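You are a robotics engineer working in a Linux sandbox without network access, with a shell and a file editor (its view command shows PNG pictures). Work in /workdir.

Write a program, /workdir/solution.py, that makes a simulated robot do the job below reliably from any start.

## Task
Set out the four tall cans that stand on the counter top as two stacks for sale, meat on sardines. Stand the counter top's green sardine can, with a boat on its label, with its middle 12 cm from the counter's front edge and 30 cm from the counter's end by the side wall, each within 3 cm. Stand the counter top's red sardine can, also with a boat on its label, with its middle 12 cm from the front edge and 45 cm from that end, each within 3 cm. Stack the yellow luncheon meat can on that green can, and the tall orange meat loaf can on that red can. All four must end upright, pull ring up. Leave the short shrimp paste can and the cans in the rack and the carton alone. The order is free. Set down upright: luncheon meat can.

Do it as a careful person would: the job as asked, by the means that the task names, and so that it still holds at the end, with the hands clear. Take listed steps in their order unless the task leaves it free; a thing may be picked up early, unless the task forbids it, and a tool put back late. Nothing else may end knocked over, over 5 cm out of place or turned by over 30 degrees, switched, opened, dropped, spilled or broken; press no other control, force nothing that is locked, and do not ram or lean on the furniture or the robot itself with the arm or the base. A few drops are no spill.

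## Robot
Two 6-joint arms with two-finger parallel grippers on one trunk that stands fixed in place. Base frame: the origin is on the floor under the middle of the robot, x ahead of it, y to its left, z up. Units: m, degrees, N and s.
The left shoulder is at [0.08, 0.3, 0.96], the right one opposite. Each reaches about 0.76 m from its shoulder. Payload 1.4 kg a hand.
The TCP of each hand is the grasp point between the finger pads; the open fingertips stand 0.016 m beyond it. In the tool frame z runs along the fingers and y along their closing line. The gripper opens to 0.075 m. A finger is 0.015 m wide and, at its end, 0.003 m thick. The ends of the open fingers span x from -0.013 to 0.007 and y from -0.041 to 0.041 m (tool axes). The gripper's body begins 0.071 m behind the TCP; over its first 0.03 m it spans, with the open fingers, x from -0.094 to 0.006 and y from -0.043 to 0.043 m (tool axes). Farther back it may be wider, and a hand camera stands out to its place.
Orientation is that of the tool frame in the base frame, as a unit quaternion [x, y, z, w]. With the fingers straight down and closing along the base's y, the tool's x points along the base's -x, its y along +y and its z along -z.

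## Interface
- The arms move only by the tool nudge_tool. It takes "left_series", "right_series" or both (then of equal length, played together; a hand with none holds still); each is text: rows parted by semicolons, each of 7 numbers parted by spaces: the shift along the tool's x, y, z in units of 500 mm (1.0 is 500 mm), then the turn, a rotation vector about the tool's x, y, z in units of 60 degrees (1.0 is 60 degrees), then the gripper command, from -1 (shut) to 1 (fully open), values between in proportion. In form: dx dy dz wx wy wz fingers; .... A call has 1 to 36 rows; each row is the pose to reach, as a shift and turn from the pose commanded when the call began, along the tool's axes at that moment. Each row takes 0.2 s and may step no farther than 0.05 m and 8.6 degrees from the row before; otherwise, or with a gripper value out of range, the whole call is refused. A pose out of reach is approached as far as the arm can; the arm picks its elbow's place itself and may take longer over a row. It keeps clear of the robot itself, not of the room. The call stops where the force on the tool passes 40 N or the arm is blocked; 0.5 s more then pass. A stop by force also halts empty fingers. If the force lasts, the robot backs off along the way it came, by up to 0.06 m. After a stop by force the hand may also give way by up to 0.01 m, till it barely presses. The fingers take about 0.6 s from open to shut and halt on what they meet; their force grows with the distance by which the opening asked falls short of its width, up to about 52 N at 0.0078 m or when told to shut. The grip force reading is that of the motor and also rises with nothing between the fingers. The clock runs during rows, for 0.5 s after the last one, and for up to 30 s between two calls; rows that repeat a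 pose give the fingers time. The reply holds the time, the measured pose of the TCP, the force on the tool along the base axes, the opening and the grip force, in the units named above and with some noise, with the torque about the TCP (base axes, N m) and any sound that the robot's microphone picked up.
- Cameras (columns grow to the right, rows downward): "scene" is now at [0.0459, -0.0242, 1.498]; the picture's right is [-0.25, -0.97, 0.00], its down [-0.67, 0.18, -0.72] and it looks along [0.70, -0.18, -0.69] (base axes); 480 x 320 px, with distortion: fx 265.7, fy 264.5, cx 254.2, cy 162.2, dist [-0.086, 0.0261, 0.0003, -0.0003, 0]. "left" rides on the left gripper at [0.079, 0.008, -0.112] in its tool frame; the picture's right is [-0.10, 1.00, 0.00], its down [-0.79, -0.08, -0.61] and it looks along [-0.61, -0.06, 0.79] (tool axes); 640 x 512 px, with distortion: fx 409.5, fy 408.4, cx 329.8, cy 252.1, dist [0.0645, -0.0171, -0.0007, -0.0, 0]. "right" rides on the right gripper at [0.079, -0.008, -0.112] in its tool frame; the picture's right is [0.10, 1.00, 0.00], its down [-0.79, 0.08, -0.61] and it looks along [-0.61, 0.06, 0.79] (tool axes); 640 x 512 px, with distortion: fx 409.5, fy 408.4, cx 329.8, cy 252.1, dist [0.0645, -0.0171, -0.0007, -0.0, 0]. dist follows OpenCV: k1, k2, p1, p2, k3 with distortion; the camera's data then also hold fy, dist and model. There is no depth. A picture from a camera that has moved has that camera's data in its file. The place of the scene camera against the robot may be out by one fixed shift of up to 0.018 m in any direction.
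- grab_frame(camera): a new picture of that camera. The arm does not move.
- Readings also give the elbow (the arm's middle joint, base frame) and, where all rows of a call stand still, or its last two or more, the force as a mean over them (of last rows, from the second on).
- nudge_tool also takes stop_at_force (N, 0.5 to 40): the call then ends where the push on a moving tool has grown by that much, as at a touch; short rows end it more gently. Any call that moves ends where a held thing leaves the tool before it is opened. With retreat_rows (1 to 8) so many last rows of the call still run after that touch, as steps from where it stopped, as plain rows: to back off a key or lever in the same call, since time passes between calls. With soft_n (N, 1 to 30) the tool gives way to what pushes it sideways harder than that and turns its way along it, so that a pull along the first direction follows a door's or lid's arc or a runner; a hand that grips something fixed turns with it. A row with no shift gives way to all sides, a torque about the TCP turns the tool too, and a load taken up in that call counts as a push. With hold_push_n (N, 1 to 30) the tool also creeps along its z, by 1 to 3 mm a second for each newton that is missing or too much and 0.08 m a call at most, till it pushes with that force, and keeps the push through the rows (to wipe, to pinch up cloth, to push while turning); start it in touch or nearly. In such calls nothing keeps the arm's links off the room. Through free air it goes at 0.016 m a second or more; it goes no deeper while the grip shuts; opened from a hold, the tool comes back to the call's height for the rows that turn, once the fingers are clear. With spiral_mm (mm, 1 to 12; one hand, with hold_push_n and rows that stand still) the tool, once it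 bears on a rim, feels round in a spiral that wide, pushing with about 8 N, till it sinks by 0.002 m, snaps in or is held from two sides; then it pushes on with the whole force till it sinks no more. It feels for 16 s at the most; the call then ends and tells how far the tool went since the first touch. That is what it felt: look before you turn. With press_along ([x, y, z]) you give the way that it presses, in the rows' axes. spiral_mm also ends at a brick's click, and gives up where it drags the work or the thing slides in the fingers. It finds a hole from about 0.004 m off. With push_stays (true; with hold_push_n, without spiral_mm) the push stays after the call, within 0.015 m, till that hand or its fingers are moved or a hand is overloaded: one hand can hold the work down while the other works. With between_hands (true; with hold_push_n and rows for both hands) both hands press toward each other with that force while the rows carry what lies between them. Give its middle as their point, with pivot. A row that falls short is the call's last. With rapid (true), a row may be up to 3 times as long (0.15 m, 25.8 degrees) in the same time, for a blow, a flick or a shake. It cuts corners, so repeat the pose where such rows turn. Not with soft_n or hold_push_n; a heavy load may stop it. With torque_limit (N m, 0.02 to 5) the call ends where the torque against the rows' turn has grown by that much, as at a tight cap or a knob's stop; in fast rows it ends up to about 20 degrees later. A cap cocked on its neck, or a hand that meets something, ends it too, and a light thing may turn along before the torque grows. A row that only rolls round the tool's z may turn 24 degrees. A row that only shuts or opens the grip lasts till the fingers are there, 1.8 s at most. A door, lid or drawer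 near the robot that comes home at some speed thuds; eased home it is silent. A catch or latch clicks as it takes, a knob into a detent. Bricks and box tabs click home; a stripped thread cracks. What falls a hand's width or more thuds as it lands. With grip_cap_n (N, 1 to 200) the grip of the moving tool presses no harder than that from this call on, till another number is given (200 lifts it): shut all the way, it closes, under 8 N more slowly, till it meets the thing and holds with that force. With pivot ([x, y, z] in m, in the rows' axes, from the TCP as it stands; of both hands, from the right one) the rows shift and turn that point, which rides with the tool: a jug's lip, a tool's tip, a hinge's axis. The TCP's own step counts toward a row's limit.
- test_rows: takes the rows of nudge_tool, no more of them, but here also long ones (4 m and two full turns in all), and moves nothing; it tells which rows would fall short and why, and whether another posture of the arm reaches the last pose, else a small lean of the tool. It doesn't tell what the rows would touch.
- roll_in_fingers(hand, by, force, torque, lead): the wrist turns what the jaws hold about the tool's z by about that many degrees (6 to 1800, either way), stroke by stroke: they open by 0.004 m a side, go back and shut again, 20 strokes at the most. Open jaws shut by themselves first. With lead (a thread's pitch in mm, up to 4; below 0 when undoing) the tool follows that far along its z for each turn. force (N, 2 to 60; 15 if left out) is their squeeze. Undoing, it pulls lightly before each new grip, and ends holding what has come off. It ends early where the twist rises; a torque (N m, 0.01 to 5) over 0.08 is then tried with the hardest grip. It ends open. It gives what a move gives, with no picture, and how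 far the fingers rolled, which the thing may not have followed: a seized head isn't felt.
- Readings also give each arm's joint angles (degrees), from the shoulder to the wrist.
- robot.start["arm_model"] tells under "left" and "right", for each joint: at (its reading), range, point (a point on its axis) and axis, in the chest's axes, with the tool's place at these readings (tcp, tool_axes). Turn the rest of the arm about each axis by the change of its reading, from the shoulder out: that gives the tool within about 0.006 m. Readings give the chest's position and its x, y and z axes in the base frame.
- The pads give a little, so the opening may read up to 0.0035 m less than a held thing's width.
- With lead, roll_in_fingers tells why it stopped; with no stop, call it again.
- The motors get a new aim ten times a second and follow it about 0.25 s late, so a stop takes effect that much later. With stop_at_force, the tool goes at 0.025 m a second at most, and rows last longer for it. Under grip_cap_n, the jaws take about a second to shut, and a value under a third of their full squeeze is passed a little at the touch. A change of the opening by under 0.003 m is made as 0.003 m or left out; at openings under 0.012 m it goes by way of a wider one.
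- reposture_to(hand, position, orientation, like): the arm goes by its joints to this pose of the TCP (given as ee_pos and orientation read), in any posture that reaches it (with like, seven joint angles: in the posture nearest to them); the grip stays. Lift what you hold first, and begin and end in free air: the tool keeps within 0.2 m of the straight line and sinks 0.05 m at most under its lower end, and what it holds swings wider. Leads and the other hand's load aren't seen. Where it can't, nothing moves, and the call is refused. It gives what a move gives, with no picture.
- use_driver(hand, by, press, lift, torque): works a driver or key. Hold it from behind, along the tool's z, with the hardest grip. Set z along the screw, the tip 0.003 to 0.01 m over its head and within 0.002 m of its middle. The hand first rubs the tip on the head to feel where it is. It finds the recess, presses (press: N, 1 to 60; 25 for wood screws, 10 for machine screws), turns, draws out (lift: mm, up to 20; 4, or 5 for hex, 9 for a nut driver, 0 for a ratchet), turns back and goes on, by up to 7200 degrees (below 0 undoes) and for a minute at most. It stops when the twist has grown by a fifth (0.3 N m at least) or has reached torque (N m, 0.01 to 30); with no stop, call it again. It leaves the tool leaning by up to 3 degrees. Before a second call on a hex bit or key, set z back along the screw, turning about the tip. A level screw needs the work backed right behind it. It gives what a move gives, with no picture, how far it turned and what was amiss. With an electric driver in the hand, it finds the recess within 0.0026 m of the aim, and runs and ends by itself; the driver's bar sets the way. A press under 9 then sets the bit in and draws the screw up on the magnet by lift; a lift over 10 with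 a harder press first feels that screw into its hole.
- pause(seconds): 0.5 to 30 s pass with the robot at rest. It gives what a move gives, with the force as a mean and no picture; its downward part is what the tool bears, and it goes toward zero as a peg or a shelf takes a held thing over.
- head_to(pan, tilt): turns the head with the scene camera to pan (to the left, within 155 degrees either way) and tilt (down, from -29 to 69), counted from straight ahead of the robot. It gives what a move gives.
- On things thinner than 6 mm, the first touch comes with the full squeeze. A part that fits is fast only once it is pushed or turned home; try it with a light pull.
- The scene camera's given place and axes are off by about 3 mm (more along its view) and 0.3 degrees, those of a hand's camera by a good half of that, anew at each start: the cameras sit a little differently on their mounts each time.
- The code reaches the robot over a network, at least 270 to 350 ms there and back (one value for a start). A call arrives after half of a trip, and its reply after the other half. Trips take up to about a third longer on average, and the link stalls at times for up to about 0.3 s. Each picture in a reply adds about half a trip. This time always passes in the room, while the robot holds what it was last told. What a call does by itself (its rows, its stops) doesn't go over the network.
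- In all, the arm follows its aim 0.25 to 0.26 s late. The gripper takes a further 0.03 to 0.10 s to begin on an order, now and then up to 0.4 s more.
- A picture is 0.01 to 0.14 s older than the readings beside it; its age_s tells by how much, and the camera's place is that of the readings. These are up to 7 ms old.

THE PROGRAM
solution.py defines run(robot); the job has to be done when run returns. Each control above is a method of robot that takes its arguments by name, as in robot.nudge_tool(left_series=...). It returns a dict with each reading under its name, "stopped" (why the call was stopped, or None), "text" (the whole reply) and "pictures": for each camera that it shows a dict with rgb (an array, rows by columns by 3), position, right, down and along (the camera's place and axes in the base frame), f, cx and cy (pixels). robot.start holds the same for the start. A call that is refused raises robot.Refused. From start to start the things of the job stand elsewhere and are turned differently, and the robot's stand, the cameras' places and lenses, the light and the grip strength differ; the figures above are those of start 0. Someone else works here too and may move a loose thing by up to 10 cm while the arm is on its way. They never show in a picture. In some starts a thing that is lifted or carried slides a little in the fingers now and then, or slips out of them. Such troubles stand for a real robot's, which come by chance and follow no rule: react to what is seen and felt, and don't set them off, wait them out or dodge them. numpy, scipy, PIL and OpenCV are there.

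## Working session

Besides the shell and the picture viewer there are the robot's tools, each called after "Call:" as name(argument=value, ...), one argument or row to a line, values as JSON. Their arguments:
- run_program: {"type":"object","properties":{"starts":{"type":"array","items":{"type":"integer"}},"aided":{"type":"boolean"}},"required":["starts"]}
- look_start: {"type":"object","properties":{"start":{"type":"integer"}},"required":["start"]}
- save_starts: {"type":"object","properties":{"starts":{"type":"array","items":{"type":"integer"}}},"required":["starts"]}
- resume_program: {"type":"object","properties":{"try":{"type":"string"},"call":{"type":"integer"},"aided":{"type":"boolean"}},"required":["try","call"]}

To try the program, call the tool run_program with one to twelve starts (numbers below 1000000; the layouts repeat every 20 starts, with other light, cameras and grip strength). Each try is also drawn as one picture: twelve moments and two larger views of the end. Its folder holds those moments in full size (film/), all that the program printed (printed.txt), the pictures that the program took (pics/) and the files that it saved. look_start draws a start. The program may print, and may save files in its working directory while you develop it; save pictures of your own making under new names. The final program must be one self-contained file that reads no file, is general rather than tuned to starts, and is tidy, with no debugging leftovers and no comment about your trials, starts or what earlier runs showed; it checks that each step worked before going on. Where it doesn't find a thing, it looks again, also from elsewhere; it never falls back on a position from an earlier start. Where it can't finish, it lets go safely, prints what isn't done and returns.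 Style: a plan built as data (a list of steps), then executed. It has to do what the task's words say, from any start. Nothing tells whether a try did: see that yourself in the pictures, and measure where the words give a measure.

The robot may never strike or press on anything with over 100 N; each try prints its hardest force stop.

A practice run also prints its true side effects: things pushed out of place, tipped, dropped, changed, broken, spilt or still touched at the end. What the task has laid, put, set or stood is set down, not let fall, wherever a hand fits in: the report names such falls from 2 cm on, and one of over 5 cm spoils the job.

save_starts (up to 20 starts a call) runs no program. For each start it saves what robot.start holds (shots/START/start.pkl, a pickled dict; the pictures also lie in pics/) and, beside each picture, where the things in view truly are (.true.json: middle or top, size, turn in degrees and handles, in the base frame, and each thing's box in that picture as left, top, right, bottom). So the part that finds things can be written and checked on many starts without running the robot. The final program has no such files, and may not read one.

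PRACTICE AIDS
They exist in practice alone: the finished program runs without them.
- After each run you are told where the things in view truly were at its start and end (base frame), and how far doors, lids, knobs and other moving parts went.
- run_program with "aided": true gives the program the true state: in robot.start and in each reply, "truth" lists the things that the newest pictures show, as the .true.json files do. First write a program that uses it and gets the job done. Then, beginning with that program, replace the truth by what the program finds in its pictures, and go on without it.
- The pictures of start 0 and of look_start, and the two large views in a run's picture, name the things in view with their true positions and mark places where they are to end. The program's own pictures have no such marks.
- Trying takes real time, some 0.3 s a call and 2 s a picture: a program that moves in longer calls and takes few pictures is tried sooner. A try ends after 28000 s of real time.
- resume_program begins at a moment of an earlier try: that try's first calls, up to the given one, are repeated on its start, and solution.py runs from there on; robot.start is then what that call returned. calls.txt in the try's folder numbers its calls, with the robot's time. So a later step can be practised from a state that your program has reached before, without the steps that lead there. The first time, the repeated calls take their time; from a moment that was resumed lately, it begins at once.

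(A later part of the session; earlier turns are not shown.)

```bash
cd /workdir; cat src/b_vision.py
```

```text
# ---------------------------------------------------------------- seeing

class View:
    """One picture with its camera model, white-balanced by balance()."""

    def __init__(self, picture):
        self.picture = picture
        self.position = np.array(picture["position"], float)
        self.axes = np.array([picture[k] for k in ("right", "down", "along")], float)
        self.rgb = np.asarray(picture["rgb"], np.float32) / 255
        self.smooth = self.hsv = None

    def balance(self, seen, true):
        """Take out the colour cast, given how a known colour came out."""
        gain, glare = np.asarray(true) / np.maximum(seen, 1e-3), ramp(self.rgb[..., 0], 0.87, 1.0)
        self.rgb = self.rgb * (gain / gain.mean()).astype(np.float32)
        self.smooth = cv2.GaussianBlur(self.rgb, (0, 0), 0.6)
        self.hsv = cv2.cvtColor(self.smooth, cv2.COLOR_RGB2HSV)
        self.hsv[..., 0] -= GLARE_HUE * glare

    def project(self, points):
        local = (points - self.position) @ self.axes.T
        depth = np.maximum(local[..., 2], 1e-3)
        x, y = np.clip(local[..., 0] / depth, -1.8, 1.8), np.clip(local[..., 1] / depth, -1.8, 1.8)
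        k1, k2, p1, p2, k3 = self.picture.get("dist", np.zeros(5))
        r2 = x * x + y * y
        bend = 1 + r2 * (k1 + r2 * (k2 + r2 * k3))
        u = x * bend + 2 * p1 * x * y + p2 * (r2 + 2 * x * x)
        v = y * bend + 2 * p2 * x * y + p1 * (r2 + 2 * y * y)
        return np.stack([self.picture["f"] * u + self.picture["cx"],
                         self.picture.get("fy", self.picture["f"]) * v + self.picture["cy"]], axis=-1)

    @staticmethod
    def read(image, pixels):
        """The image's values at those pixels; 0 outside it."""
        count = pixels.size // 2
        sheet = np.resize(pixels.astype(np.float32), (count // 1024 + 1, 1024, 2))
        values = cv2.remap(np.asarray(image, np.float32), sheet, None, cv2.INTER_LINEAR)
        return values.reshape(-1, *image.shape[2:])[:count].reshape(pixels.shape[:-1] + image.shape[2:])

    def paint(self, image, points, value=1, border=3):
        """Fill the outline of these points in the image."""
        hull = cv2.convexHull(np.round(self.project(points)).astype(np.int32))
        cv2.fillConvexPoly(image, hull, value)
        cv2.polylines(image, [hull], True, value, 2 * border + 1)

    def visible(self, points, pixels):
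        return self.read(np.ones(self.rgb.shape[:2], np.float32), pixels) > 0.99

    def like(self, name):
        """How well each pixel has that colour, from 0 to 1."""
        if name == "green":
            r, g, b = np.moveaxis(self.smooth, -1, 0)
            return (ramp((g - r) / (g + r + 0.05), 0.0, 0.09) * ramp((g - b) / (g + b + 0.05), -0.025, 0.01)
                    * ramp(r, 0.65, 0.5))
        hue, spread, least_saturation = HUES[name]
        off = np.abs((self.hsv[..., 0] - hue + 180) % 360 - 180) / spread
        return (ramp(off, 1.15, 0.7) * ramp(self.hsv[..., 1], least_saturation - 0.07, least_saturation + 0.09)
                * ramp(self.hsv[..., 2], 0.03, 0.07))

    def on_can(self, centres, axes, local):
        """Points of cans, given as (toward the camera, sideways, along the axis)."""
        axes = np.broadcast_to(axes, centres.shape)
        side = unit(np.cross(axes, self.position - centres))
        frames = np.stack([np.cross(side, axes), side, axes], axis=-2)
        return centres[..., None, :] + local @ frames

    def mean_on_can(self, image, centres, axes, local):
        """Mean of the image over such points; hidden points count as 0 once they are many."""
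        points = self.on_can(centres, axes, local)
        pixels = self.project(points)
        seen = self.visible(points, pixels)
        return (self.read(image, pixels) * seen).sum(-1) / np.maximum(seen.sum(-1), 0.6 * len(local))


def wall_points(across, heights):
    """Points on the half of a can's wall that faces the camera."""
    s, h = lattice(across, heights).T
    return np.stack([LABEL_RADIUS * np.sqrt(1 - s * s), LABEL_RADIUS * s, h], axis=-1)


def climb(score, start, steps, halvings):
    """Best parameters near start, by a pattern search with shrinking steps."""
    best, steps = np.array(start, float), np.array(steps, float)
    moves = lattice(*[[0, -1, 1] if s else [0] for s in steps])
    for _ in range(8 * halvings):
        values = score(best + moves * steps)
        pick = np.argmax(values)
        best = best + moves[pick] * steps
        if pick == 0:
            steps, halvings = steps / 2, halvings - 1
            if halvings == 0:
                break
    return best, values[pick]


class SceneView(View):
    """A picture of the scene camera, which looks down on the counter."""
    BEIGE = np.array([0.61, 0.535, 0.445])

    def __init__(self, picture):
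        super().__init__(picture)
        patch = self.project(lattice(np.linspace(0.42, 0.72, 20), np.linspace(-0.2, 0.3, 30), [COUNTER_Z]))
        self.balance(np.median(self.read(self.rgb, patch), axis=0), self.BEIGE)
        top = np.median(self.read(self.rgb, patch), axis=0)
        ratio = np.log(np.maximum(self.rgb, 0.02) / top)
        brightness = ratio.mean(-1)
        tint = np.linalg.norm(ratio - brightness[..., None], axis=-1)
        self.bare = ramp(tint, 0.20, 0.08) * ramp(brightness, -0.55, -0.30) * ramp(brightness, 0.38, 0.25)
        self.white = ramp(brightness, 0.10, 0.28)

    def find_counter(self):
        """The front edge is where beige meets the blue trim; the end is where the beige stops."""
        blue = self.like("blue")
        ys = np.linspace(-0.22, 0.30, 60)

        def front_match(lines):
            edge = np.stack(np.broadcast_arrays(lines[:, :1] + lines[:, 1:] * ys, ys, COUNTER_Z), axis=-1)
            total = 0
            for gap in (0.003, 0.007, 0.012):
                inner, outer = self.project(edge + [gap, 0, 0]), self.project(edge - [gap, 0, 0])
                total = total + (self.read(blue, outer) - self.read(blue, inner)).mean(-1) / 3
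            return total + self.read(self.bare, self.project(edge + [0.05, 0, 0])).mean(-1)

        lines = lattice(np.arange(0.2, 0.55, 0.004), np.arange(-0.2, 0.21, 0.02))
        (x0, slope), front_quality = climb(front_match, lines[np.argmax(front_match(lines))], (0.002, 0.01), 4)
        inward, lengthwise = unit(np.array([1, -slope, 0])), unit(np.array([slope, 1, 0]))
        front = Counter(np.array([x0, 0, COUNTER_Z]), inward, lengthwise)

        ends = np.arange(-0.60, -0.15, 0.001)
        strip = front.point(*lattice(np.linspace(0.02, 0.45, 50), ends).T).reshape(50, len(ends), 3)
        pixels = self.project(strip)
        shade, bare = np.log(self.read(self.rgb, pixels) + 0.03), self.read(self.bare, pixels)
        step = np.linalg.norm(np.roll(shade, -4, 1) - np.roll(shade, 4, 1), axis=-1)
        end_match = (np.tanh(step / 0.2) * np.roll(bare, -14, 1) * np.roll(self.visible(strip, pixels), 6, 1)).mean(0)
        end_match[:15] = end_match[-15:] = 0
        peak = np.argmax(end_match)
        near = slice(max(peak - 8, 0), peak + 9)
        end = np.average(ends[near], weights=np.maximum(end_match[near] - 0.7 * end_match[peak], 0) + 1e-9)
        if front_quality < 1.1 or end_match[peak] < 0.3:
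            return None
        return Counter(front.point(-EDGE_TRIM, end), inward, lengthwise)

    def can_match(self, colour, centres, axes, height, label):
        """High where the label, a metal end and bare counter around both fit a can there."""
        axes = np.broadcast_to(axes, centres.shape)
        axes = axes * np.sign(((self.position - centres) * axes).sum(-1, keepdims=True) + 1e-9)
        half = np.array([0, 0, height / 2])
        near = heading(np.linspace(-70, 70, 7))
        far = near * [-1, 1, 0]
        heights = np.linspace(-0.9, 0.9, 6) * half[2]
        wall = wall_points(np.linspace(-0.85, 0.85, 7), np.linspace(label[0] + 0.003, label[1] - 0.003, 7))
        lid = np.vstack([far * 0.021, far * 0.010, near * 0.016]) + half
        rim = np.vstack([far * 0.024 + half, wall_points([-0.87, 0.87], heights), near * 0.026 - 0.9 * half])
        around = np.vstack([far * 0.033 + half, far * 0.037 + half, near * 0.034 - half,
                            lattice([0.0], [-0.032, 0.032], heights)])

        def mean(image, local):
            return self.mean_on_can(image, centres, axes, local)

        coloured = mean(colour, wall)
        printed = mean(np.maximum(colour, self.white), wall)
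        shape = 0.5 * (mean(self.bare, around) - mean(self.bare, rim))
        return (printed + shape) * ramp(coloured, 0.03, 0.2) - 0.7 * (mean(colour, around) + mean(colour, lid))

    def search(self, colour, counter, height=HEIGHT, label=(-0.040, 0.040)):
        """The best matches of a can that stands on the counter, stands on a can, or lies."""
        def placed(p, z, lies):
            return np.c_[p[:, :2], np.full(len(p), z)], heading(p[:, 2]) if lies else UP

        def best(trials, z, lies):
            def match(p):
                return self.can_match(colour, *placed(p, z, lies), height, label)
            found, quality = climb(match, trials[np.argmax(match(trials))], (0.003, 0.003, 7 * lies), 4)
            centres, axes = placed(found[None], z, lies)
            return Can(centres[0], axes[0] if lies else UP, height), quality

        amount = cv2.GaussianBlur(colour, (0, 0), 4) * cv2.GaussianBlur(self.bare, (0, 0), 12)
        spots = counter.point(*lattice(np.arange(0, 0.53, 0.008), np.arange(0, 0.80, 0.008)).T)

        def seeds(z, count, turns):
            order = np.argsort(-self.read(amount, self.project(spots * [1, 1, 0] + z * UP)))[:count]
            return np.vstack([np.c_[spots[order, :2], np.full(count, turn)] for turn in turns])

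        low, high, flat = COUNTER_Z + height / 2, COUNTER_Z + HEIGHT + height / 2, COUNTER_Z + RADIUS
        return [best(seeds(low, 900, [0]), low, False), best(seeds(high, 900, [0]), high, False),
                best(seeds(flat, 400, range(0, 180, 20)), flat, True)]


@dataclass
class Part:
    """The part of a can that a camera sees: a span of the label along its axis, and which ends."""
    span: tuple
    ends: tuple


WHOLE, FOOT = Part((-0.0375, 0.0375), (-1, 1)), Part((-0.039, -0.005), (-1,))


class HandView(View):
    """A picture of a hand's camera.  Places in it are in the frame of that hand's readings."""
    BODY_GREY = np.array([1.0, 0.945, 0.92])

    def __init__(self, picture, tcp, tool, opening):
        super().__init__(picture)
        self.tcp, self.tool, self.half_opening = tcp, tool, opening / 2
        self.fingers, self.body = np.zeros((2,) + self.rgb.shape[:2], np.float32)
        for side in (-1, 1):
            self.paint(self.fingers, tcp + (FINGER + [0, self.half_opening, 0]) * [1, side, 1] @ tool.T)
        self.paint(self.body, tcp + lattice([0.007, -0.02], [-0.07, 0.07], [-0.062, -0.09]) @ tool.T)
        plate = lattice([0.006], np.linspace(-0.02, 0.02, 30), np.linspace(-0.080, -0.072, 8))
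        self.balance(np.median(self.read(self.rgb, self.project(tcp + plate @ tool.T)), axis=0), self.BODY_GREY)
        self.coarse_edges, self.fine_edges = self.edge_tensor(1.8), self.edge_tensor(0.9)

    def hide(self, can):
        """Leave out what that can covers."""
        rims = np.c_[RADIUS * heading(np.arange(0, 720, 15))[:, :2], np.repeat([-RIM_END, RIM_END], 24)]
        self.paint(self.body, self.on_can(can.centre, can.axis, rims), border=2)

    def visible(self, points, pixels):
        between_fingers = np.abs((points - self.tcp) @ self.tool[:, 1]) < self.half_opening + 0.002
        return (super().visible(points, pixels) & (self.read(self.body, pixels) < 0.5)
                & (between_fingers | (self.read(self.fingers, pixels) < 0.5)))

    def edge_tensor(self, blur):
        """Products of the colour gradients (uu, uv, vv), relative to the brightness around."""
        smooth = cv2.GaussianBlur(self.rgb, (0, 0), blur)
        level = (cv2.GaussianBlur(self.rgb, (0, 0), 9).mean(-1, keepdims=True) + 0.15) / np.hypot(blur, 1)
        dv, du = np.gradient(smooth, axis=(0, 1)) / level
        return np.stack([(du * du).sum(-1), (du * dv).sum(-1), (dv * dv).sum(-1)], axis=-1)

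    def label_maps(self, name):
        """The label's colour, and the same with the print on it filled in."""
        colour = self.like(name)
        patches = cv2.morphologyEx((colour > 0.5).astype(np.uint8), cv2.MORPH_OPEN, np.ones((2, 2), np.uint8))
        filled = np.zeros_like(colour)
        for contour in cv2.findContours(patches, cv2.RETR_EXTERNAL, cv2.CHAIN_APPROX_SIMPLE)[0]:
            cv2.fillConvexPoly(filled, cv2.convexHull(contour), 1)
        return colour, cv2.GaussianBlur(0.3 * colour + 0.7 * filled, (0, 0), 1)

    def label_match(self, maps, centres, axes, part=WHOLE):
        """High where the colour fills that part of a can's label and ends at its border."""
        colour, filled = maps
        across, heights = np.linspace(-0.87, 0.87, 6), np.linspace(*part.span, 7)
        beside = lattice([0.003], RADIUS * np.array([-1.35, -1.1, 1.1, 1.35]), heights)
        beyond = wall_points(across, np.outer(part.ends, [0.043, 0.047, 0.056]).ravel())
        return (self.mean_on_can(filled, centres, axes, wall_points(across, heights))
                - 0.6 * self.mean_on_can(filled, centres, axes, beside)
                - 0.6 * self.mean_on_can(colour, centres, axes, beyond))

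    def edge_strength(self, tensor, curves):
        """How clearly an edge runs along the curves at each of their points, and which points are in view."""
        pixels = self.project(curves)
        tu, tv = np.moveaxis(unit(np.gradient(pixels, axis=-2)), -1, 0)
        uu, uv, vv = np.moveaxis(self.read(tensor, pixels), -1, 0)
        crossing = np.sqrt(np.maximum(tv * tv * uu - 2 * tu * tv * uv + tu * tu * vv, 0))
        running = np.sqrt(np.maximum(tu * tu * uu + 2 * tu * tv * uv + tv * tv * vv, 0))
        return (crossing - running) / (crossing + running + 0.2), self.visible(curves, pixels)

    def edge_match(self, tensor, centres, axes, part):
        """Mean edge strength along a can's two sides, its label's ends and its rims."""
        count = 14
        sight = self.position - centres
        height = (sight * axes).sum(-1)[:, None]
        grazing = np.arccos(np.clip(LABEL_RADIUS / np.linalg.norm(np.cross(axes, sight), axis=-1), 0, 1))[:, None]
        arc, ones = np.radians(np.linspace(-62, 62, count)), np.ones((len(centres), count))
        curves = [(side * grazing, LABEL_RADIUS, np.linspace(*part.span, count)) for side in (-1, 1)]
        for end in part.ends:
            curves.append((arc, LABEL_RADIUS, end * LABEL_END))
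            curves.append((arc + np.pi * (part == WHOLE) * (end * height > HEIGHT / 2), RIM_RADIUS, end * RIM_END))
        local = np.stack([np.stack([r * np.cos(a) * ones, r * np.sin(a) * ones, h * ones], axis=-1)
                          for a, r, h in curves], axis=1)
        points = self.on_can(centres, axes, local.reshape(len(centres), -1, 3)).reshape(local.shape)
        strength, seen = self.edge_strength(tensor, points)
        strength = np.where(seen, strength, 0.2).mean(-1)
        return 0.54 * strength[:, :2].mean(-1) + 0.46 * strength[:, 2:].mean(-1)

    def fit(self, name, expected, shifts, swings, doubts, part=WHOLE):
        """Best pose of a can that may be off by three shifts (depth first) and two swings, each within its doubt."""
        maps, doubts, middle = self.label_maps(name), np.array(doubts), np.mean(part.span)
        distance = np.linalg.norm(expected.centre - self.position)
        pixel = distance / self.picture["f"]

        def poses(p):
            axes = Rotation.from_rotvec(p[:, 3:] @ swings, degrees=True).apply(expected.axis)
            return expected.centre + p[:, :3] @ shifts + middle * (expected.axis - axes), axes, part

        def surprise(p):
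            return 0.008 * ((p / doubts) ** 2).sum(-1)

        def by_colour(p):
            return self.label_match(maps, *poses(p)) - surprise(p)

        def by_edges(tensor):
            return lambda p: self.edge_match(tensor, *poses(p)) + 0.3 * self.label_match(maps, *poses(p)) - surprise(p)

        def grid(spans, steps):
            return lattice(*[step * np.arange(-round(span / step), round(span / step) + 1)
                             for span, step in zip(spans, steps)])

        trials = grid(3 * doubts * [0, 1, 1, 0.7, 0], (1, 0.003, 0.003, 7, 1))
        around = grid(np.minimum(2.5 * doubts, (0.04, 0.006, 0.008, 4, 0)),
                      (0.025 * distance, 2 * pixel, 2 * pixel, 2, 1))
        trials = np.vstack([around, around + trials[np.argmax(by_colour(trials))]])
        values = by_edges(self.coarse_edges)(trials)
        steps = np.array([0.008 * distance, pixel, pixel, 0.8, 2])
        results = []
        for _ in range(4):
            start = trials[np.argmax(values)]
            values[(np.abs(trials - start)[:, :3] < (0.03 * distance, 0.003, 0.002)).all(-1)] = -1
            start, _ = climb(by_edges(self.coarse_edges), start, steps, 1)
            results.append(climb(by_edges(self.fine_edges), start, steps / 2, 3))
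        best = poses(max(results, key=lambda result: result[1])[0][None])
        label, edges = self.label_match(maps, *best)[0], self.edge_match(self.fine_edges, *best)[0]
        self.last = Can(best[0][0], best[1][0]), label, edges
        return Can(best[0][0], best[1][0]) if label > 0.12 and edges + 0.3 * label > 0.33 else None

    def shows(self, name, can):
        """Whether that can is still about there."""
        centres = can.centre + lattice(*[[-0.004, 0, 0.004]] * 3)
        return self.label_match(self.label_maps(name), centres, can.axis).max() > 0.3

    def locate(self, name, expected, doubt, part=WHOLE, swing=3):
        """The can of that colour, if it is where it is expected or a few times that doubt away."""
        along = unit(expected.centre + np.mean(part.span) * expected.axis - self.position)
        side = unit(np.cross(expected.axis, along))
        return self.fit(name, expected, np.array([along, side, np.cross(along, side)]), np.array([along, side]),
                        (0.7 * doubt, doubt, doubt, swing, 0.8 * swing), part)

    def locate_held(self, name, expected):
        """The can between the shut fingers, where it mostly slides and swings in their plane."""
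        closing = self.tool[:, 1]
        centre = expected.centre - closing * ((expected.centre - self.tcp) @ closing)
        axis = unit(expected.axis - closing * (expected.axis @ closing))
        along = unit(np.cross(closing, np.cross(centre - self.position, closing)))
        return self.fit(name, Can(centre, axis), np.array([along, closing, np.cross(along, closing)]),
                        np.array([closing, along]), (0.005, 0.0015, 0.015, 9, 2))

    def locate_rim(self, expected):
        """A standing can of which little more than the top rim is in the picture; good only sideways."""
        along = unit((expected.top - self.position) * [1, 1, 0])
        shifts = np.array([along, np.cross(UP, along), UP])
        half = np.array([heading(np.linspace(75, 130, 16)) * RADIUS + RIM_END * UP,
                         heading(np.linspace(0, 70, 16)) * LABEL_RADIUS + LABEL_END * UP,
                         heading(79) * LABEL_RADIUS + np.outer(np.linspace(0.018, LABEL_END, 16), UP)])
        outline = np.vstack([half, half * [1, -1, 1]])

        def match(p):
            points = self.on_can(expected.centre + p @ shifts, UP, outline.reshape(-1, 3))
            strength, seen = (values.reshape(len(p), 2, -1) for values in
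                              self.edge_strength(self.fine_edges, points.reshape(len(p), *outline.shape)))
            return (((strength * seen).sum(-1) / (seen.sum(-1) + 6)).mean(-1)
                    - 0.008 * ((p / [0.002, 0.005, 0.0015]) ** 2).sum(-1))

        trials = lattice(np.linspace(-0.004, 0.004, 9), np.linspace(-0.012, 0.012, 61), np.linspace(-0.003, 0.003, 7))
        best, quality = climb(match, trials[np.argmax(match(trials))], (0.0005, 0.0002, 0.0005), 2)
        return Can(expected.centre + best @ shifts, UP) if quality > 0.11 else None

    def ring_direction(self, can):
        """Which way a lying can's ring points.  The near end has it if edges run there like spokes, not only in circles."""
        near = can.axis * np.sign(can.axis @ (self.position - can.centre))
        spokes = heading(np.arange(0, 360, 5))[:, None] * np.linspace(0.003, 0.020, 18)[:, None] + (LABEL_END + 0.001) * UP
        strength, seen = self.edge_strength(self.fine_edges, self.on_can(can.centre, near, spokes.reshape(-1, 3)).reshape(spokes.shape))
        self.last_ring = np.percentile(strength[seen], 95)
        return near if np.percentile(strength[seen], 95) > 0.15 else -near

    def search(self, name, counter):
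        """The can anywhere on the counter, standing or lying, or None."""
        maps = self.label_maps(name)
        amount = cv2.GaussianBlur(maps[1], (0, 0), 8)
        spots = counter.point(*lattice(np.arange(0, 0.53, 0.008), np.arange(0, 0.80, 0.008)).T)
        guesses = []
        for axis, z in [(UP, HEIGHT / 2), (UP, 1.5 * HEIGHT)] + [(heading(a), RADIUS) for a in range(0, 180, 20)]:
            centres = spots[np.argsort(-self.read(amount, self.project(spots + z * UP)))[:500]] + z * UP
            match = self.label_match(maps, centres, axis)
            guesses.append((match.max(), Can(centres[np.argmax(match)], axis)))
        for match, guess in sorted(guesses, key=lambda guess: -guess[0])[:3]:
            seen = match > 0.3 and self.locate(name, guess, 0.025, swing=5)
            if seen and abs(seen.centre[2] - guess.centre[2]) < 0.035:
                return resting(seen)
        return None
```

```bash
cd /workdir; cat src/c_arm.py
```

```text
# ---------------------------------------------------------------- moving

class Trouble(Exception):
    """A step did not go as planned."""


@dataclass
class Pose:
    """A TCP with the tool's axes as columns, or an array of them."""
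    tcp: np.ndarray
    tool: np.ndarray

    def __getitem__(self, index):
        return Pose(self.tcp[index], self.tool[index])

    def shifted(self, shift):
        tcp = self.tcp + shift
        return Pose(tcp, np.broadcast_to(self.tool, tcp.shape + (3,)))

    def back(self, distance):
        """Drawn back along the fingers, and tilted so that the hand's camera keeps in view what was between them."""
        tilt = Rotation.from_rotvec([0, 60 * distance, 0], degrees=True).as_matrix()
        return Pose(self.tcp + distance * self.tool @ [0.14, 0, -1], self.tool @ tilt)

    def place(self, local):
        return self.tcp[..., None, :] + local @ np.swapaxes(self.tool, -1, -2)

    def carry(self, can):
        """Where a can is that is given in the tool frame."""
        return Can(self.tcp + self.tool @ can.centre, self.tool @ can.axis)

    def relative(self, can):
        return Can((can.centre - self.tcp) @ self.tool, can.axis @ self.tool)


def joined(poses):
    return Pose(np.concatenate([p.tcp.reshape(-1, 3) for p in poses]),
                np.concatenate([p.tool.reshape(-1, 3, 3) for p in poses]))


def tool_frame(azimuth, pitch):
    """The fingers close level and point toward the azimuth, pitched up from straight down."""
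    angles = np.stack(np.broadcast_arrays(azimuth, 180 - pitch), axis=-1)
    return Rotation.from_euler("ZY", angles, degrees=True).as_matrix()


def route(start, goal, vias=(), step=0.02, count=None):
    """Evenly spaced poses from start to goal, with the TCP passing the vias."""
    corners = np.array([start.tcp, *vias, goal.tcp])
    run = np.r_[0, np.cumsum(np.linalg.norm(np.diff(corners, axis=0), axis=1) + 1e-9)]
    turn = Rotation.from_matrix(goal.tool @ start.tool.T).as_rotvec()
    count = count or 2 + int(max(run[-1] / step, np.degrees(np.linalg.norm(turn)) / 4.5))
    share = np.linspace(0, 1, count)
    return Pose(np.stack([np.interp(share * run[-1], run, c) for c in corners.T], axis=-1),
                Rotation.from_rotvec(np.outer(share, turn)).as_matrix() @ start.tool)


@dataclass(eq=False)
class Balls:
    """A shape made of balls."""
    centres: np.ndarray
    radii: np.ndarray

    def distance(self, points):
        return (cdist(points.reshape(-1, 3), self.centres) - self.radii).min(-1).reshape(points.shape[:-1])


class Arm:
    """Kinematics of one arm, for arrays of joint angles in radians."""

    def __init__(self, model, chest):
        self.turning = np.linalg.norm(model["axis"], axis=1) > 0.5
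        self.rest = np.radians(model["at"])[self.turning]
        self.limits = np.radians(model["range"])[self.turning].T + np.radians([[1], [-1]])
        self.points = np.array(model["point"])[self.turning] + chest
        self.axes = unit(np.array(model["axis"])[self.turning])
        self.end = Pose(np.array(model["tcp"]) + chest, Rotation.from_matrix(np.array(model["tool_axes"]).T).as_matrix())

    def forward(self, joints):
        """The tool's poses, and the point and axis of each joint."""
        turn, shift = np.tile(np.eye(3), (len(joints), 1, 1)), 0.0
        points, axes = [], []
        for point, axis, angle in zip(self.points, self.axes, (joints - self.rest).T):
            points.append(turn @ point + shift)
            axes.append(turn @ axis)
            turn = turn @ Rotation.from_rotvec(np.outer(angle, axis)).as_matrix()
            shift = points[-1] - turn @ point
        return Pose(turn @ self.end.tcp + shift, turn @ self.end.tool), np.stack(points, 1), np.stack(axes, 1)

    def inverse(self, goals):
        """Joint angles for the poses, and whether each is reached."""
        joints = np.tile(self.rest, (len(goals.tcp), 1))
        missing = np.ones(len(joints), bool)
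        for _ in range(30):
            now, points, axes = self.forward(joints[missing])
            wanted = goals[missing]
            error = np.c_[wanted.tcp - now.tcp, 0.1 * np.cross(now.tool, wanted.tool, axis=1).sum(-1)]
            effect = np.concatenate([np.cross(axes, now.tcp[:, None] - points), 0.2 * axes], axis=-1)
            step = np.linalg.solve(effect @ np.swapaxes(effect, 1, 2) + 1e-4 * np.eye(6), effect @ error[..., None])
            step = step[..., 0] / np.maximum(np.abs(step).max(1) / 0.4, 1)
            joints[missing] = np.clip(joints[missing] + step, *self.limits)
            missing[missing] = np.linalg.norm(error, axis=1) > 2e-4
            if not missing.any():
                break
        return joints, ~missing


class Hand:
    """One arm with its gripper.  Poses are in the scene camera's frame: readings, shifted and twisted."""
    FRICTION_LAG = np.radians([0.18, 0.45, 0.45, 0.5, 0.3, 0.25])
    STIFFNESS = np.array([80.0, 80, 80, 10, 10, 10])

    def __init__(self, robot, side, readings):
        self.robot, self.side, self.readings = robot, side, readings
        self.outward = 1 if side == "left" else -1
        self.arm = Arm(robot.start["arm_model"][side], np.array(robot.start["chest position"]))
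        self.shift, self.twist = np.zeros(3), np.eye(3)
        self.proven_shift = self.shift
        self.aim, self.lag = self.read_pose(), np.zeros(6)
        self.fingers = 1
        self.held = None

    @property
    def opening(self):
        return self.readings[self.side + "_opening"]

    @property
    def grips(self):
        return self.held is not None and abs(self.opening - 2 * RADIUS) < 0.007

    def read_pose(self):
        return Pose(np.array(self.readings[self.side + "_ee_pos"]),
                    Rotation.from_quat(self.readings[self.side + "_orientation"]).as_matrix())

    def pose(self):
        read = self.read_pose()
        return Pose(read.tcp + self.shift, read.tool @ self.twist)

    def solve(self, poses):
        return self.arm.inverse(Pose(poses.tcp - self.shift, poses.tool @ self.twist.T))

    def shape(self, poses, held=None):
        """Balls that cover the hand, the forearm and a held can at these poses; and which poses are reached."""
        joints, reached = self.solve(poses)
        elbow, wrist, roll = np.moveaxis(self.arm.forward(joints)[1][:, 2:5] + self.shift, 1, 0)
        finger = FINGER_BALLS + [0, RADIUS if held else OPENING / 2, 0, 0]
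        balls = [finger, finger * [1, -1, 1, 1], BODY_BALLS]
        if held:
            rims = lattice([-1, 1], range(0, 360, 45))
            across = np.array([[0, 1, 0], np.cross([0, 1, 0], held.axis), [0, 0, 0]])
            balls.append(np.c_[held.centre + np.outer(rims[:, 0] * (HEIGHT / 2 - 0.008), held.axis)
                               + (RADIUS - 0.006) * heading(rims[:, 1]) @ across, np.full(len(rims), 0.008)])
        balls = np.vstack(balls)
        forearm = np.concatenate([np.linspace(elbow, wrist, 5, axis=1), roll[:, None]], axis=1)
        return (np.concatenate([poses.place(balls[:, :3]), forearm], axis=1),
                np.r_[balls[:, 3], np.full(6, 0.048)], reached)

    def obstacle(self):
        centres, radii, _ = self.shape(joined([self.pose()]), self.held)
        return Balls(centres[0], radii + 0.02)

    def send(self, aims):
        """Command these poses in turn, and a rest at the last."""
        turns = Rotation.from_matrix(self.aim.tool.T @ aims.tool).as_rotvec(degrees=True)
        rows = np.c_[(aims.tcp - self.aim.tcp) @ self.aim.tool / 0.5, turns / 60, np.full(len(turns), self.fingers)]
        series = ";".join(" ".join(f"{value:.5f}" for value in row) for row in [*rows, rows[-1]])
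        reply = self.robot.nudge_tool(**{self.side + "_series": series})
        self.readings.update(reply)
        self.aim = aims[-1]
        if reply["stopped"] or "out of reach" in reply["text"]:
            self.aim, self.lag = self.read_pose(), np.zeros(6)
        if reply["stopped"]:
            raise Trouble(f"the {self.side} hand stopped: {reply['stopped']}")

    def follow(self, path, free=True):
        """Move along the poses, aiming ahead by what friction and the load take from each joint.

        Where the way is free, part of what the arm still misses its goal by is added to later aims.
        """
        joints, _ = self.solve(path)
        poses, points, axes = self.arm.forward(joints)
        sags = np.cross(axes, poses.tcp[:, None] - points)[..., 2] * (WEIGHT if self.held else 0) / self.STIFFNESS
        aims = []
        for before, after, sag in zip(joints, joints[1:], sags[1:]):
            self.lag = np.clip(self.lag + 4 * (after - before), -self.FRICTION_LAG, self.FRICTION_LAG)
            aims.append(after + self.lag + sag)
        poses = self.arm.forward(np.array(aims))[0]
        poses = joined([route(self.aim, poses[0], step=0.04)[1:], poses[1:]])
        for first in range(0, len(poses.tcp), 35):
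            self.send(poses[first:first + 35])
        if free:
            missed = joints[-1] - self.solve(joined([self.pose()]))[0]
            missed *= 0.6 / max(1, np.abs(missed).max() / np.radians(2))
            self.aim = self.arm.forward(self.arm.inverse(joined([self.aim]))[0] - missed)[0][0]
            if np.linalg.norm(self.pose().tcp - path.tcp[-1]) > 0.035:
                raise Trouble(f"the {self.side} hand fell short of its aim")

    def go(self, goal, step=0.015, free=True):
        self.follow(route(self.pose(), goal, step=step), free)

    def settle(self, goal, tolerance=0.002):
        """Make up for what the hand is off the goal, unless something holds it back."""
        before = np.inf
        for _ in range(4):
            off = np.linalg.norm(self.pose().tcp - goal.tcp)
            if off < tolerance or off > max(0.009, 0.9 * before):
                break
            before = off
            self.go(goal)

    def lower(self, resting):
        """Go down in small steps until what the can stands on keeps the hand from following; then ease off."""
        heights = [np.inf, self.pose().tcp[2]]
        for gap in np.arange(min(0.008, heights[-1] - resting.tcp[2] - 0.004), -0.03, -0.004):
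            self.go(resting.shifted(gap * UP), free=False)
            heights.append(self.pose().tcp[2])
            if heights[-3] - heights[-1] < 0.002 and heights[-1] > resting.tcp[2] + gap + 0.007:
                return self.go(self.pose().shifted(-0.002 * UP), free=False)
        raise Trouble("the can met nothing to stand on")

    def set_fingers(self, command):
        self.fingers = command
        self.send(joined([self.aim] * 4))

    def release(self):
        self.held = None
        self.set_fingers(1)

    def view(self):
        picture = dict(self.robot.grab_frame(camera=self.side)["pictures"][self.side])
        read, pose = self.read_pose(), self.pose()
        turn = pose.tool @ read.tool.T
        picture["position"] = pose.tcp + turn @ (picture["position"] - read.tcp)
        picture.update({key: turn @ picture[key] for key in ("right", "down", "along")})
        return HandView(picture, pose.tcp, pose.tool, self.opening)

    def correct(self, seen, can, axis):
        """Correct the hand's place and its turn about an axis of the tool, by a can that was seen and is known."""
        pose = self.pose()
        turn = 0.75 * (np.cross(seen.axis, can.axis) @ pose.tool @ axis)
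        self.twist = self.twist @ Rotation.from_rotvec(turn * axis).as_matrix()
        self.shift = self.shift + can.centre - self.pose().carry(pose.relative(seen)).centre
```

```bash
cd /workdir; cat src/d_plan.py
```

```text
# ---------------------------------------------------------------- planning

def can_on(cans, name):
    return any(apart(can, cans[name].above) < RADIUS for other, can in cans.items() if other != name)


def crowded(cans, goal):
    return any(apart(can, goal) < can.extent + goal.extent + 0.015 for can in cans)


class Step:
    base = None

    def concerns(self):
        return {self.can, self.base or self.can}

    def holds(self, counter, cans):
        can = cans[self.can]
        return can.upright and apart(can, self.goal(counter, cans)) < self.tolerance(cans)


@dataclass
class Stand(Step):
    """Stand a can at a measured spot of the counter top."""
    can: str
    from_front: float
    from_end: float

    def __str__(self):
        return (f"stand the {NAMES[self.can]} {self.from_front * 100:.0f} cm from the front edge "
                f"and {self.from_end * 100:.0f} cm from the end")

    def goal(self, counter, cans):
        return counter.place(self.from_front, self.from_end)

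    def tolerance(self, cans):
        return 0.023 if can_on(cans, self.can) else 0.017


@dataclass
class Stack(Step):
    """Stack a can on another."""
    can: str
    base: str

    def __str__(self):
        return f"stack the {NAMES[self.can]} on the {NAMES[self.base]}"

    def goal(self, counter, cans):
        return cans[self.base].above

    def tolerance(self, cans):
        return 0.0105


PLAN = [
    Stand("green", from_front=0.12, from_end=0.30),
    Stand("red", from_front=0.12, from_end=0.45),
    Stack("yellow", base="green"),
    Stack("orange", base="red"),
]

# Grips, the best first: the fingers' angle to the way from lid to bottom, and their place above the can's middle.
SIDE_GRIPS = [(55, 0.007), (62, 0.017), (47, 0.005), (68, 0.025)]
END_GRIPS = [(135, 0), (-45, 0), (122, 0), (-58, 0)]    # for a can that lies, from its bottom or its lid
TURNS = np.arange(-75, 76, 7.5)     # the directions from which a hand may come to a can
LOOKS = [0.16, 0.11, 0.07, 0.04]    # how far back along the fingers the hand looks on its way to a can
HOVER = 0.024                       # a can is carried this high over where it stands
CLOSE = 0.006                       # and lined up with the can under it at this height
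AMPLE_ROOM, LEAST_ROOM = 0.022, 0.004
# Where a can may wait: from the front edge, from the end.
SIDINGS = [(0.12, 0.13), (0.19, 0.13), (0.10, 0.21), (0.12, 0.30), (0.12, 0.45), (0.10, 0.54), (0.12, 0.62), (0.19, 0.62)]
CROSSWISE = [-110, -90, 90, 110]    # in these directions of its ring a can that lies there can be stood up
HOPELESS = 20                       # the effort of a move that cannot be made; a plain one takes 1


@cache
def grip_at(pitch, height, depth):
    """A can in the tool frame, as the fingers take it at that angle and height, and that far beyond its axis."""
    return Pose(np.array([depth * np.sign(pitch), 0, height]), tool_frame(0, pitch)).relative(Can(np.zeros(3), UP))


def grips_for(can, goal):
    """A can that lies is taken less deeply, and is first laid crosswise unless it can be stood up as it is."""
    kinds = END_GRIPS if not goal.upright else SIDE_GRIPS if can.ring_known else []
    return [grip_at(pitch, height, 0.004 if can.upright else -0.006) for pitch, height in kinds]


def holding(grip, can, turn):
    """The pose(s) of a hand that has the can in that grip, turned about the can's axis."""
    def frame(closing, axis):
        return np.stack([np.cross(closing, axis), closing, np.broadcast_to(axis, closing.shape)], axis=-1)

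    turned = Rotation.from_rotvec(np.multiply.outer(turn, can.axis), degrees=True)
    closing = turned.apply(heading(90) if can.upright else np.cross(can.axis, UP) * np.sign(grip.axis[0]))
    tool = frame(closing, can.axis) @ frame(CLOSING_AXIS, unit(grip.axis * [1, 0, 1])).T
    return Pose(can.centre - tool @ grip.centre, tool)


def nearing(grip, can, turn, distance):
    """The same hand that far back; to a can that lies it comes round in an arc, to stay within reach."""
    return holding(grip, can, turn * (1 if can.upright else 1 + 12 * distance)).back(distance)


def seated(pose, held, goal):
    """The pose, shifted so that the held can just touches down at the goal."""
    can = pose.carry(held)
    return pose.shifted(np.r_[(goal.foot - can.foot)[:2], goal.lowest - can.lowest])


def swung(pose, held, goal):
    """Whether the held can would lean too much to be set down in that pose."""
    return pose.carry(held).axis @ goal.axis < np.cos(np.radians(9))


class Lanes:
    """The ways for a hand with that grip to come to a can and leave it, one for each of TURNS."""

    def __init__(self, hand, grip, can):
        poses = holding(grip, can, TURNS)
        lanes = [nearing(grip, can, TURNS, distance) for distance in (0, 0.02, *LOOKS)] + [poses.shifted(HOVER * UP)]
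        self.centres, self.radii, reached = hand.shape(joined(lanes))
        elbow = np.degrees(hand.solve(poses)[0][:, 2])
        self.effort = 0.005 * np.abs(TURNS + 30 * hand.outward) + 4 * ramp(elbow, 42, 22) ** 2
        self.effort[~reached.reshape(len(lanes), -1).all(0) | (elbow < 22)] = HOPELESS
        self.room = cache(self.room)

    def room(self, obstacle):
        return (obstacle.distance(self.centres) - self.radii).min(-1).reshape(-1, len(TURNS)).min(0)

    def easiest(self, obstacles, shunned=()):
        """Effort and turn of the best lane.  It is hard to pass things closely, and with the elbow straight."""
        room = np.min([self.room(obstacle) for obstacle in obstacles], axis=0)
        effort = self.effort + (np.maximum(AMPLE_ROOM - room, 0) / 0.009) ** 2 + HOPELESS * (room < LEAST_ROOM)
        effort = effort + 0.5 * sum(np.abs(TURNS - turn) < 12 for turn in shunned)
        return effort.min(), TURNS[np.argmin(effort)]


@dataclass
class Move:
    """A can taken from its place to a goal, which is on the base or else on the counter top."""
    can: str
    goal: Can
    base: str
    hand: Hand
    grip: Can
    turn: float


class Planner:
    """Chooses the next move by playing the steps through, in every order that they allow."""

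    def __init__(self, steps, counter, hands, sidings, failed):
        self.steps, self.counter, self.sidings, self.failed = steps, counter, sidings, failed
        self.beds = [lying(siding.centre, heading(angle)) for siding in sidings for angle in CROSSWISE]
        self.surroundings = {hand: [counter, other.obstacle()] for hand, other in zip(hands, hands[::-1])}
        self.lanes, self.easiest_way = cache(Lanes), cache(self.easiest_way)

    def easiest_move(self, cans, name, goal, base=None):
        """The least effort to take that can to the goal, and the move; None if there is none."""
        can, others = cans[name], [can for other, can in cans.items() if other != name]
        options = [(HOPELESS, None)]
        if (can.upright or not base) and not can_on(cans, name) and not crowded(others, goal):
            for hand, surroundings in self.surroundings.items():
                shunned = [move.turn for move in self.failed if move.can == name and move.hand is hand]
                across = max(-hand.outward * (can.centre[1] + goal.centre[1]), 0)
                for rank, grip in enumerate(grips_for(can, goal)):
                    taking, turn = self.lanes(hand, grip, can).easiest(surroundings + others, shunned)
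                    if taking < HOPELESS:
                        leaving, _ = self.lanes(hand, grip, goal).easiest(surroundings + others)
                        effort = 1 + taking + leaving + across + 1.5 * apart(can, goal) + 0.1 * rank
                        options.append((effort, Move(name, goal, base, hand, grip, turn)))
        return min(options, key=lambda option: option[0])

    def easiest_way(self, layout, detours=1):
        """The least effort to make all steps hold from this layout of (name, can) pairs, and the first move."""
        cans = dict(layout)
        left = [step for step in self.steps if not step.holds(self.counter, cans)]
        if not left:
            return 0, None
        waiting = [step.can for step in left]
        options = []

        def weigh(name, goal, base=None, needed=False, detour=0):
            effort, move = self.easiest_move(cans, name, goal, base)
            if move or needed:
                later, _ = self.easiest_way(tuple({**cans, name: goal}.items()), detours - detour)
                options.append((effort + 0.99 * later, move))

        for step in left:
            if step.base not in waiting:
                weigh(step.can, step.goal(self.counter, cans), step.base, needed=True)
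        for name in [name for name in NAMES if name in cans]:
            if cans[name].upright:
                for siding in self.sidings * detours:
                    weigh(name, siding, detour=1)
            else:
                for place in self.sidings + self.beds * (cans[name] not in self.beds):
                    weigh(name, place)
        return min(options, key=lambda option: option[0])
```

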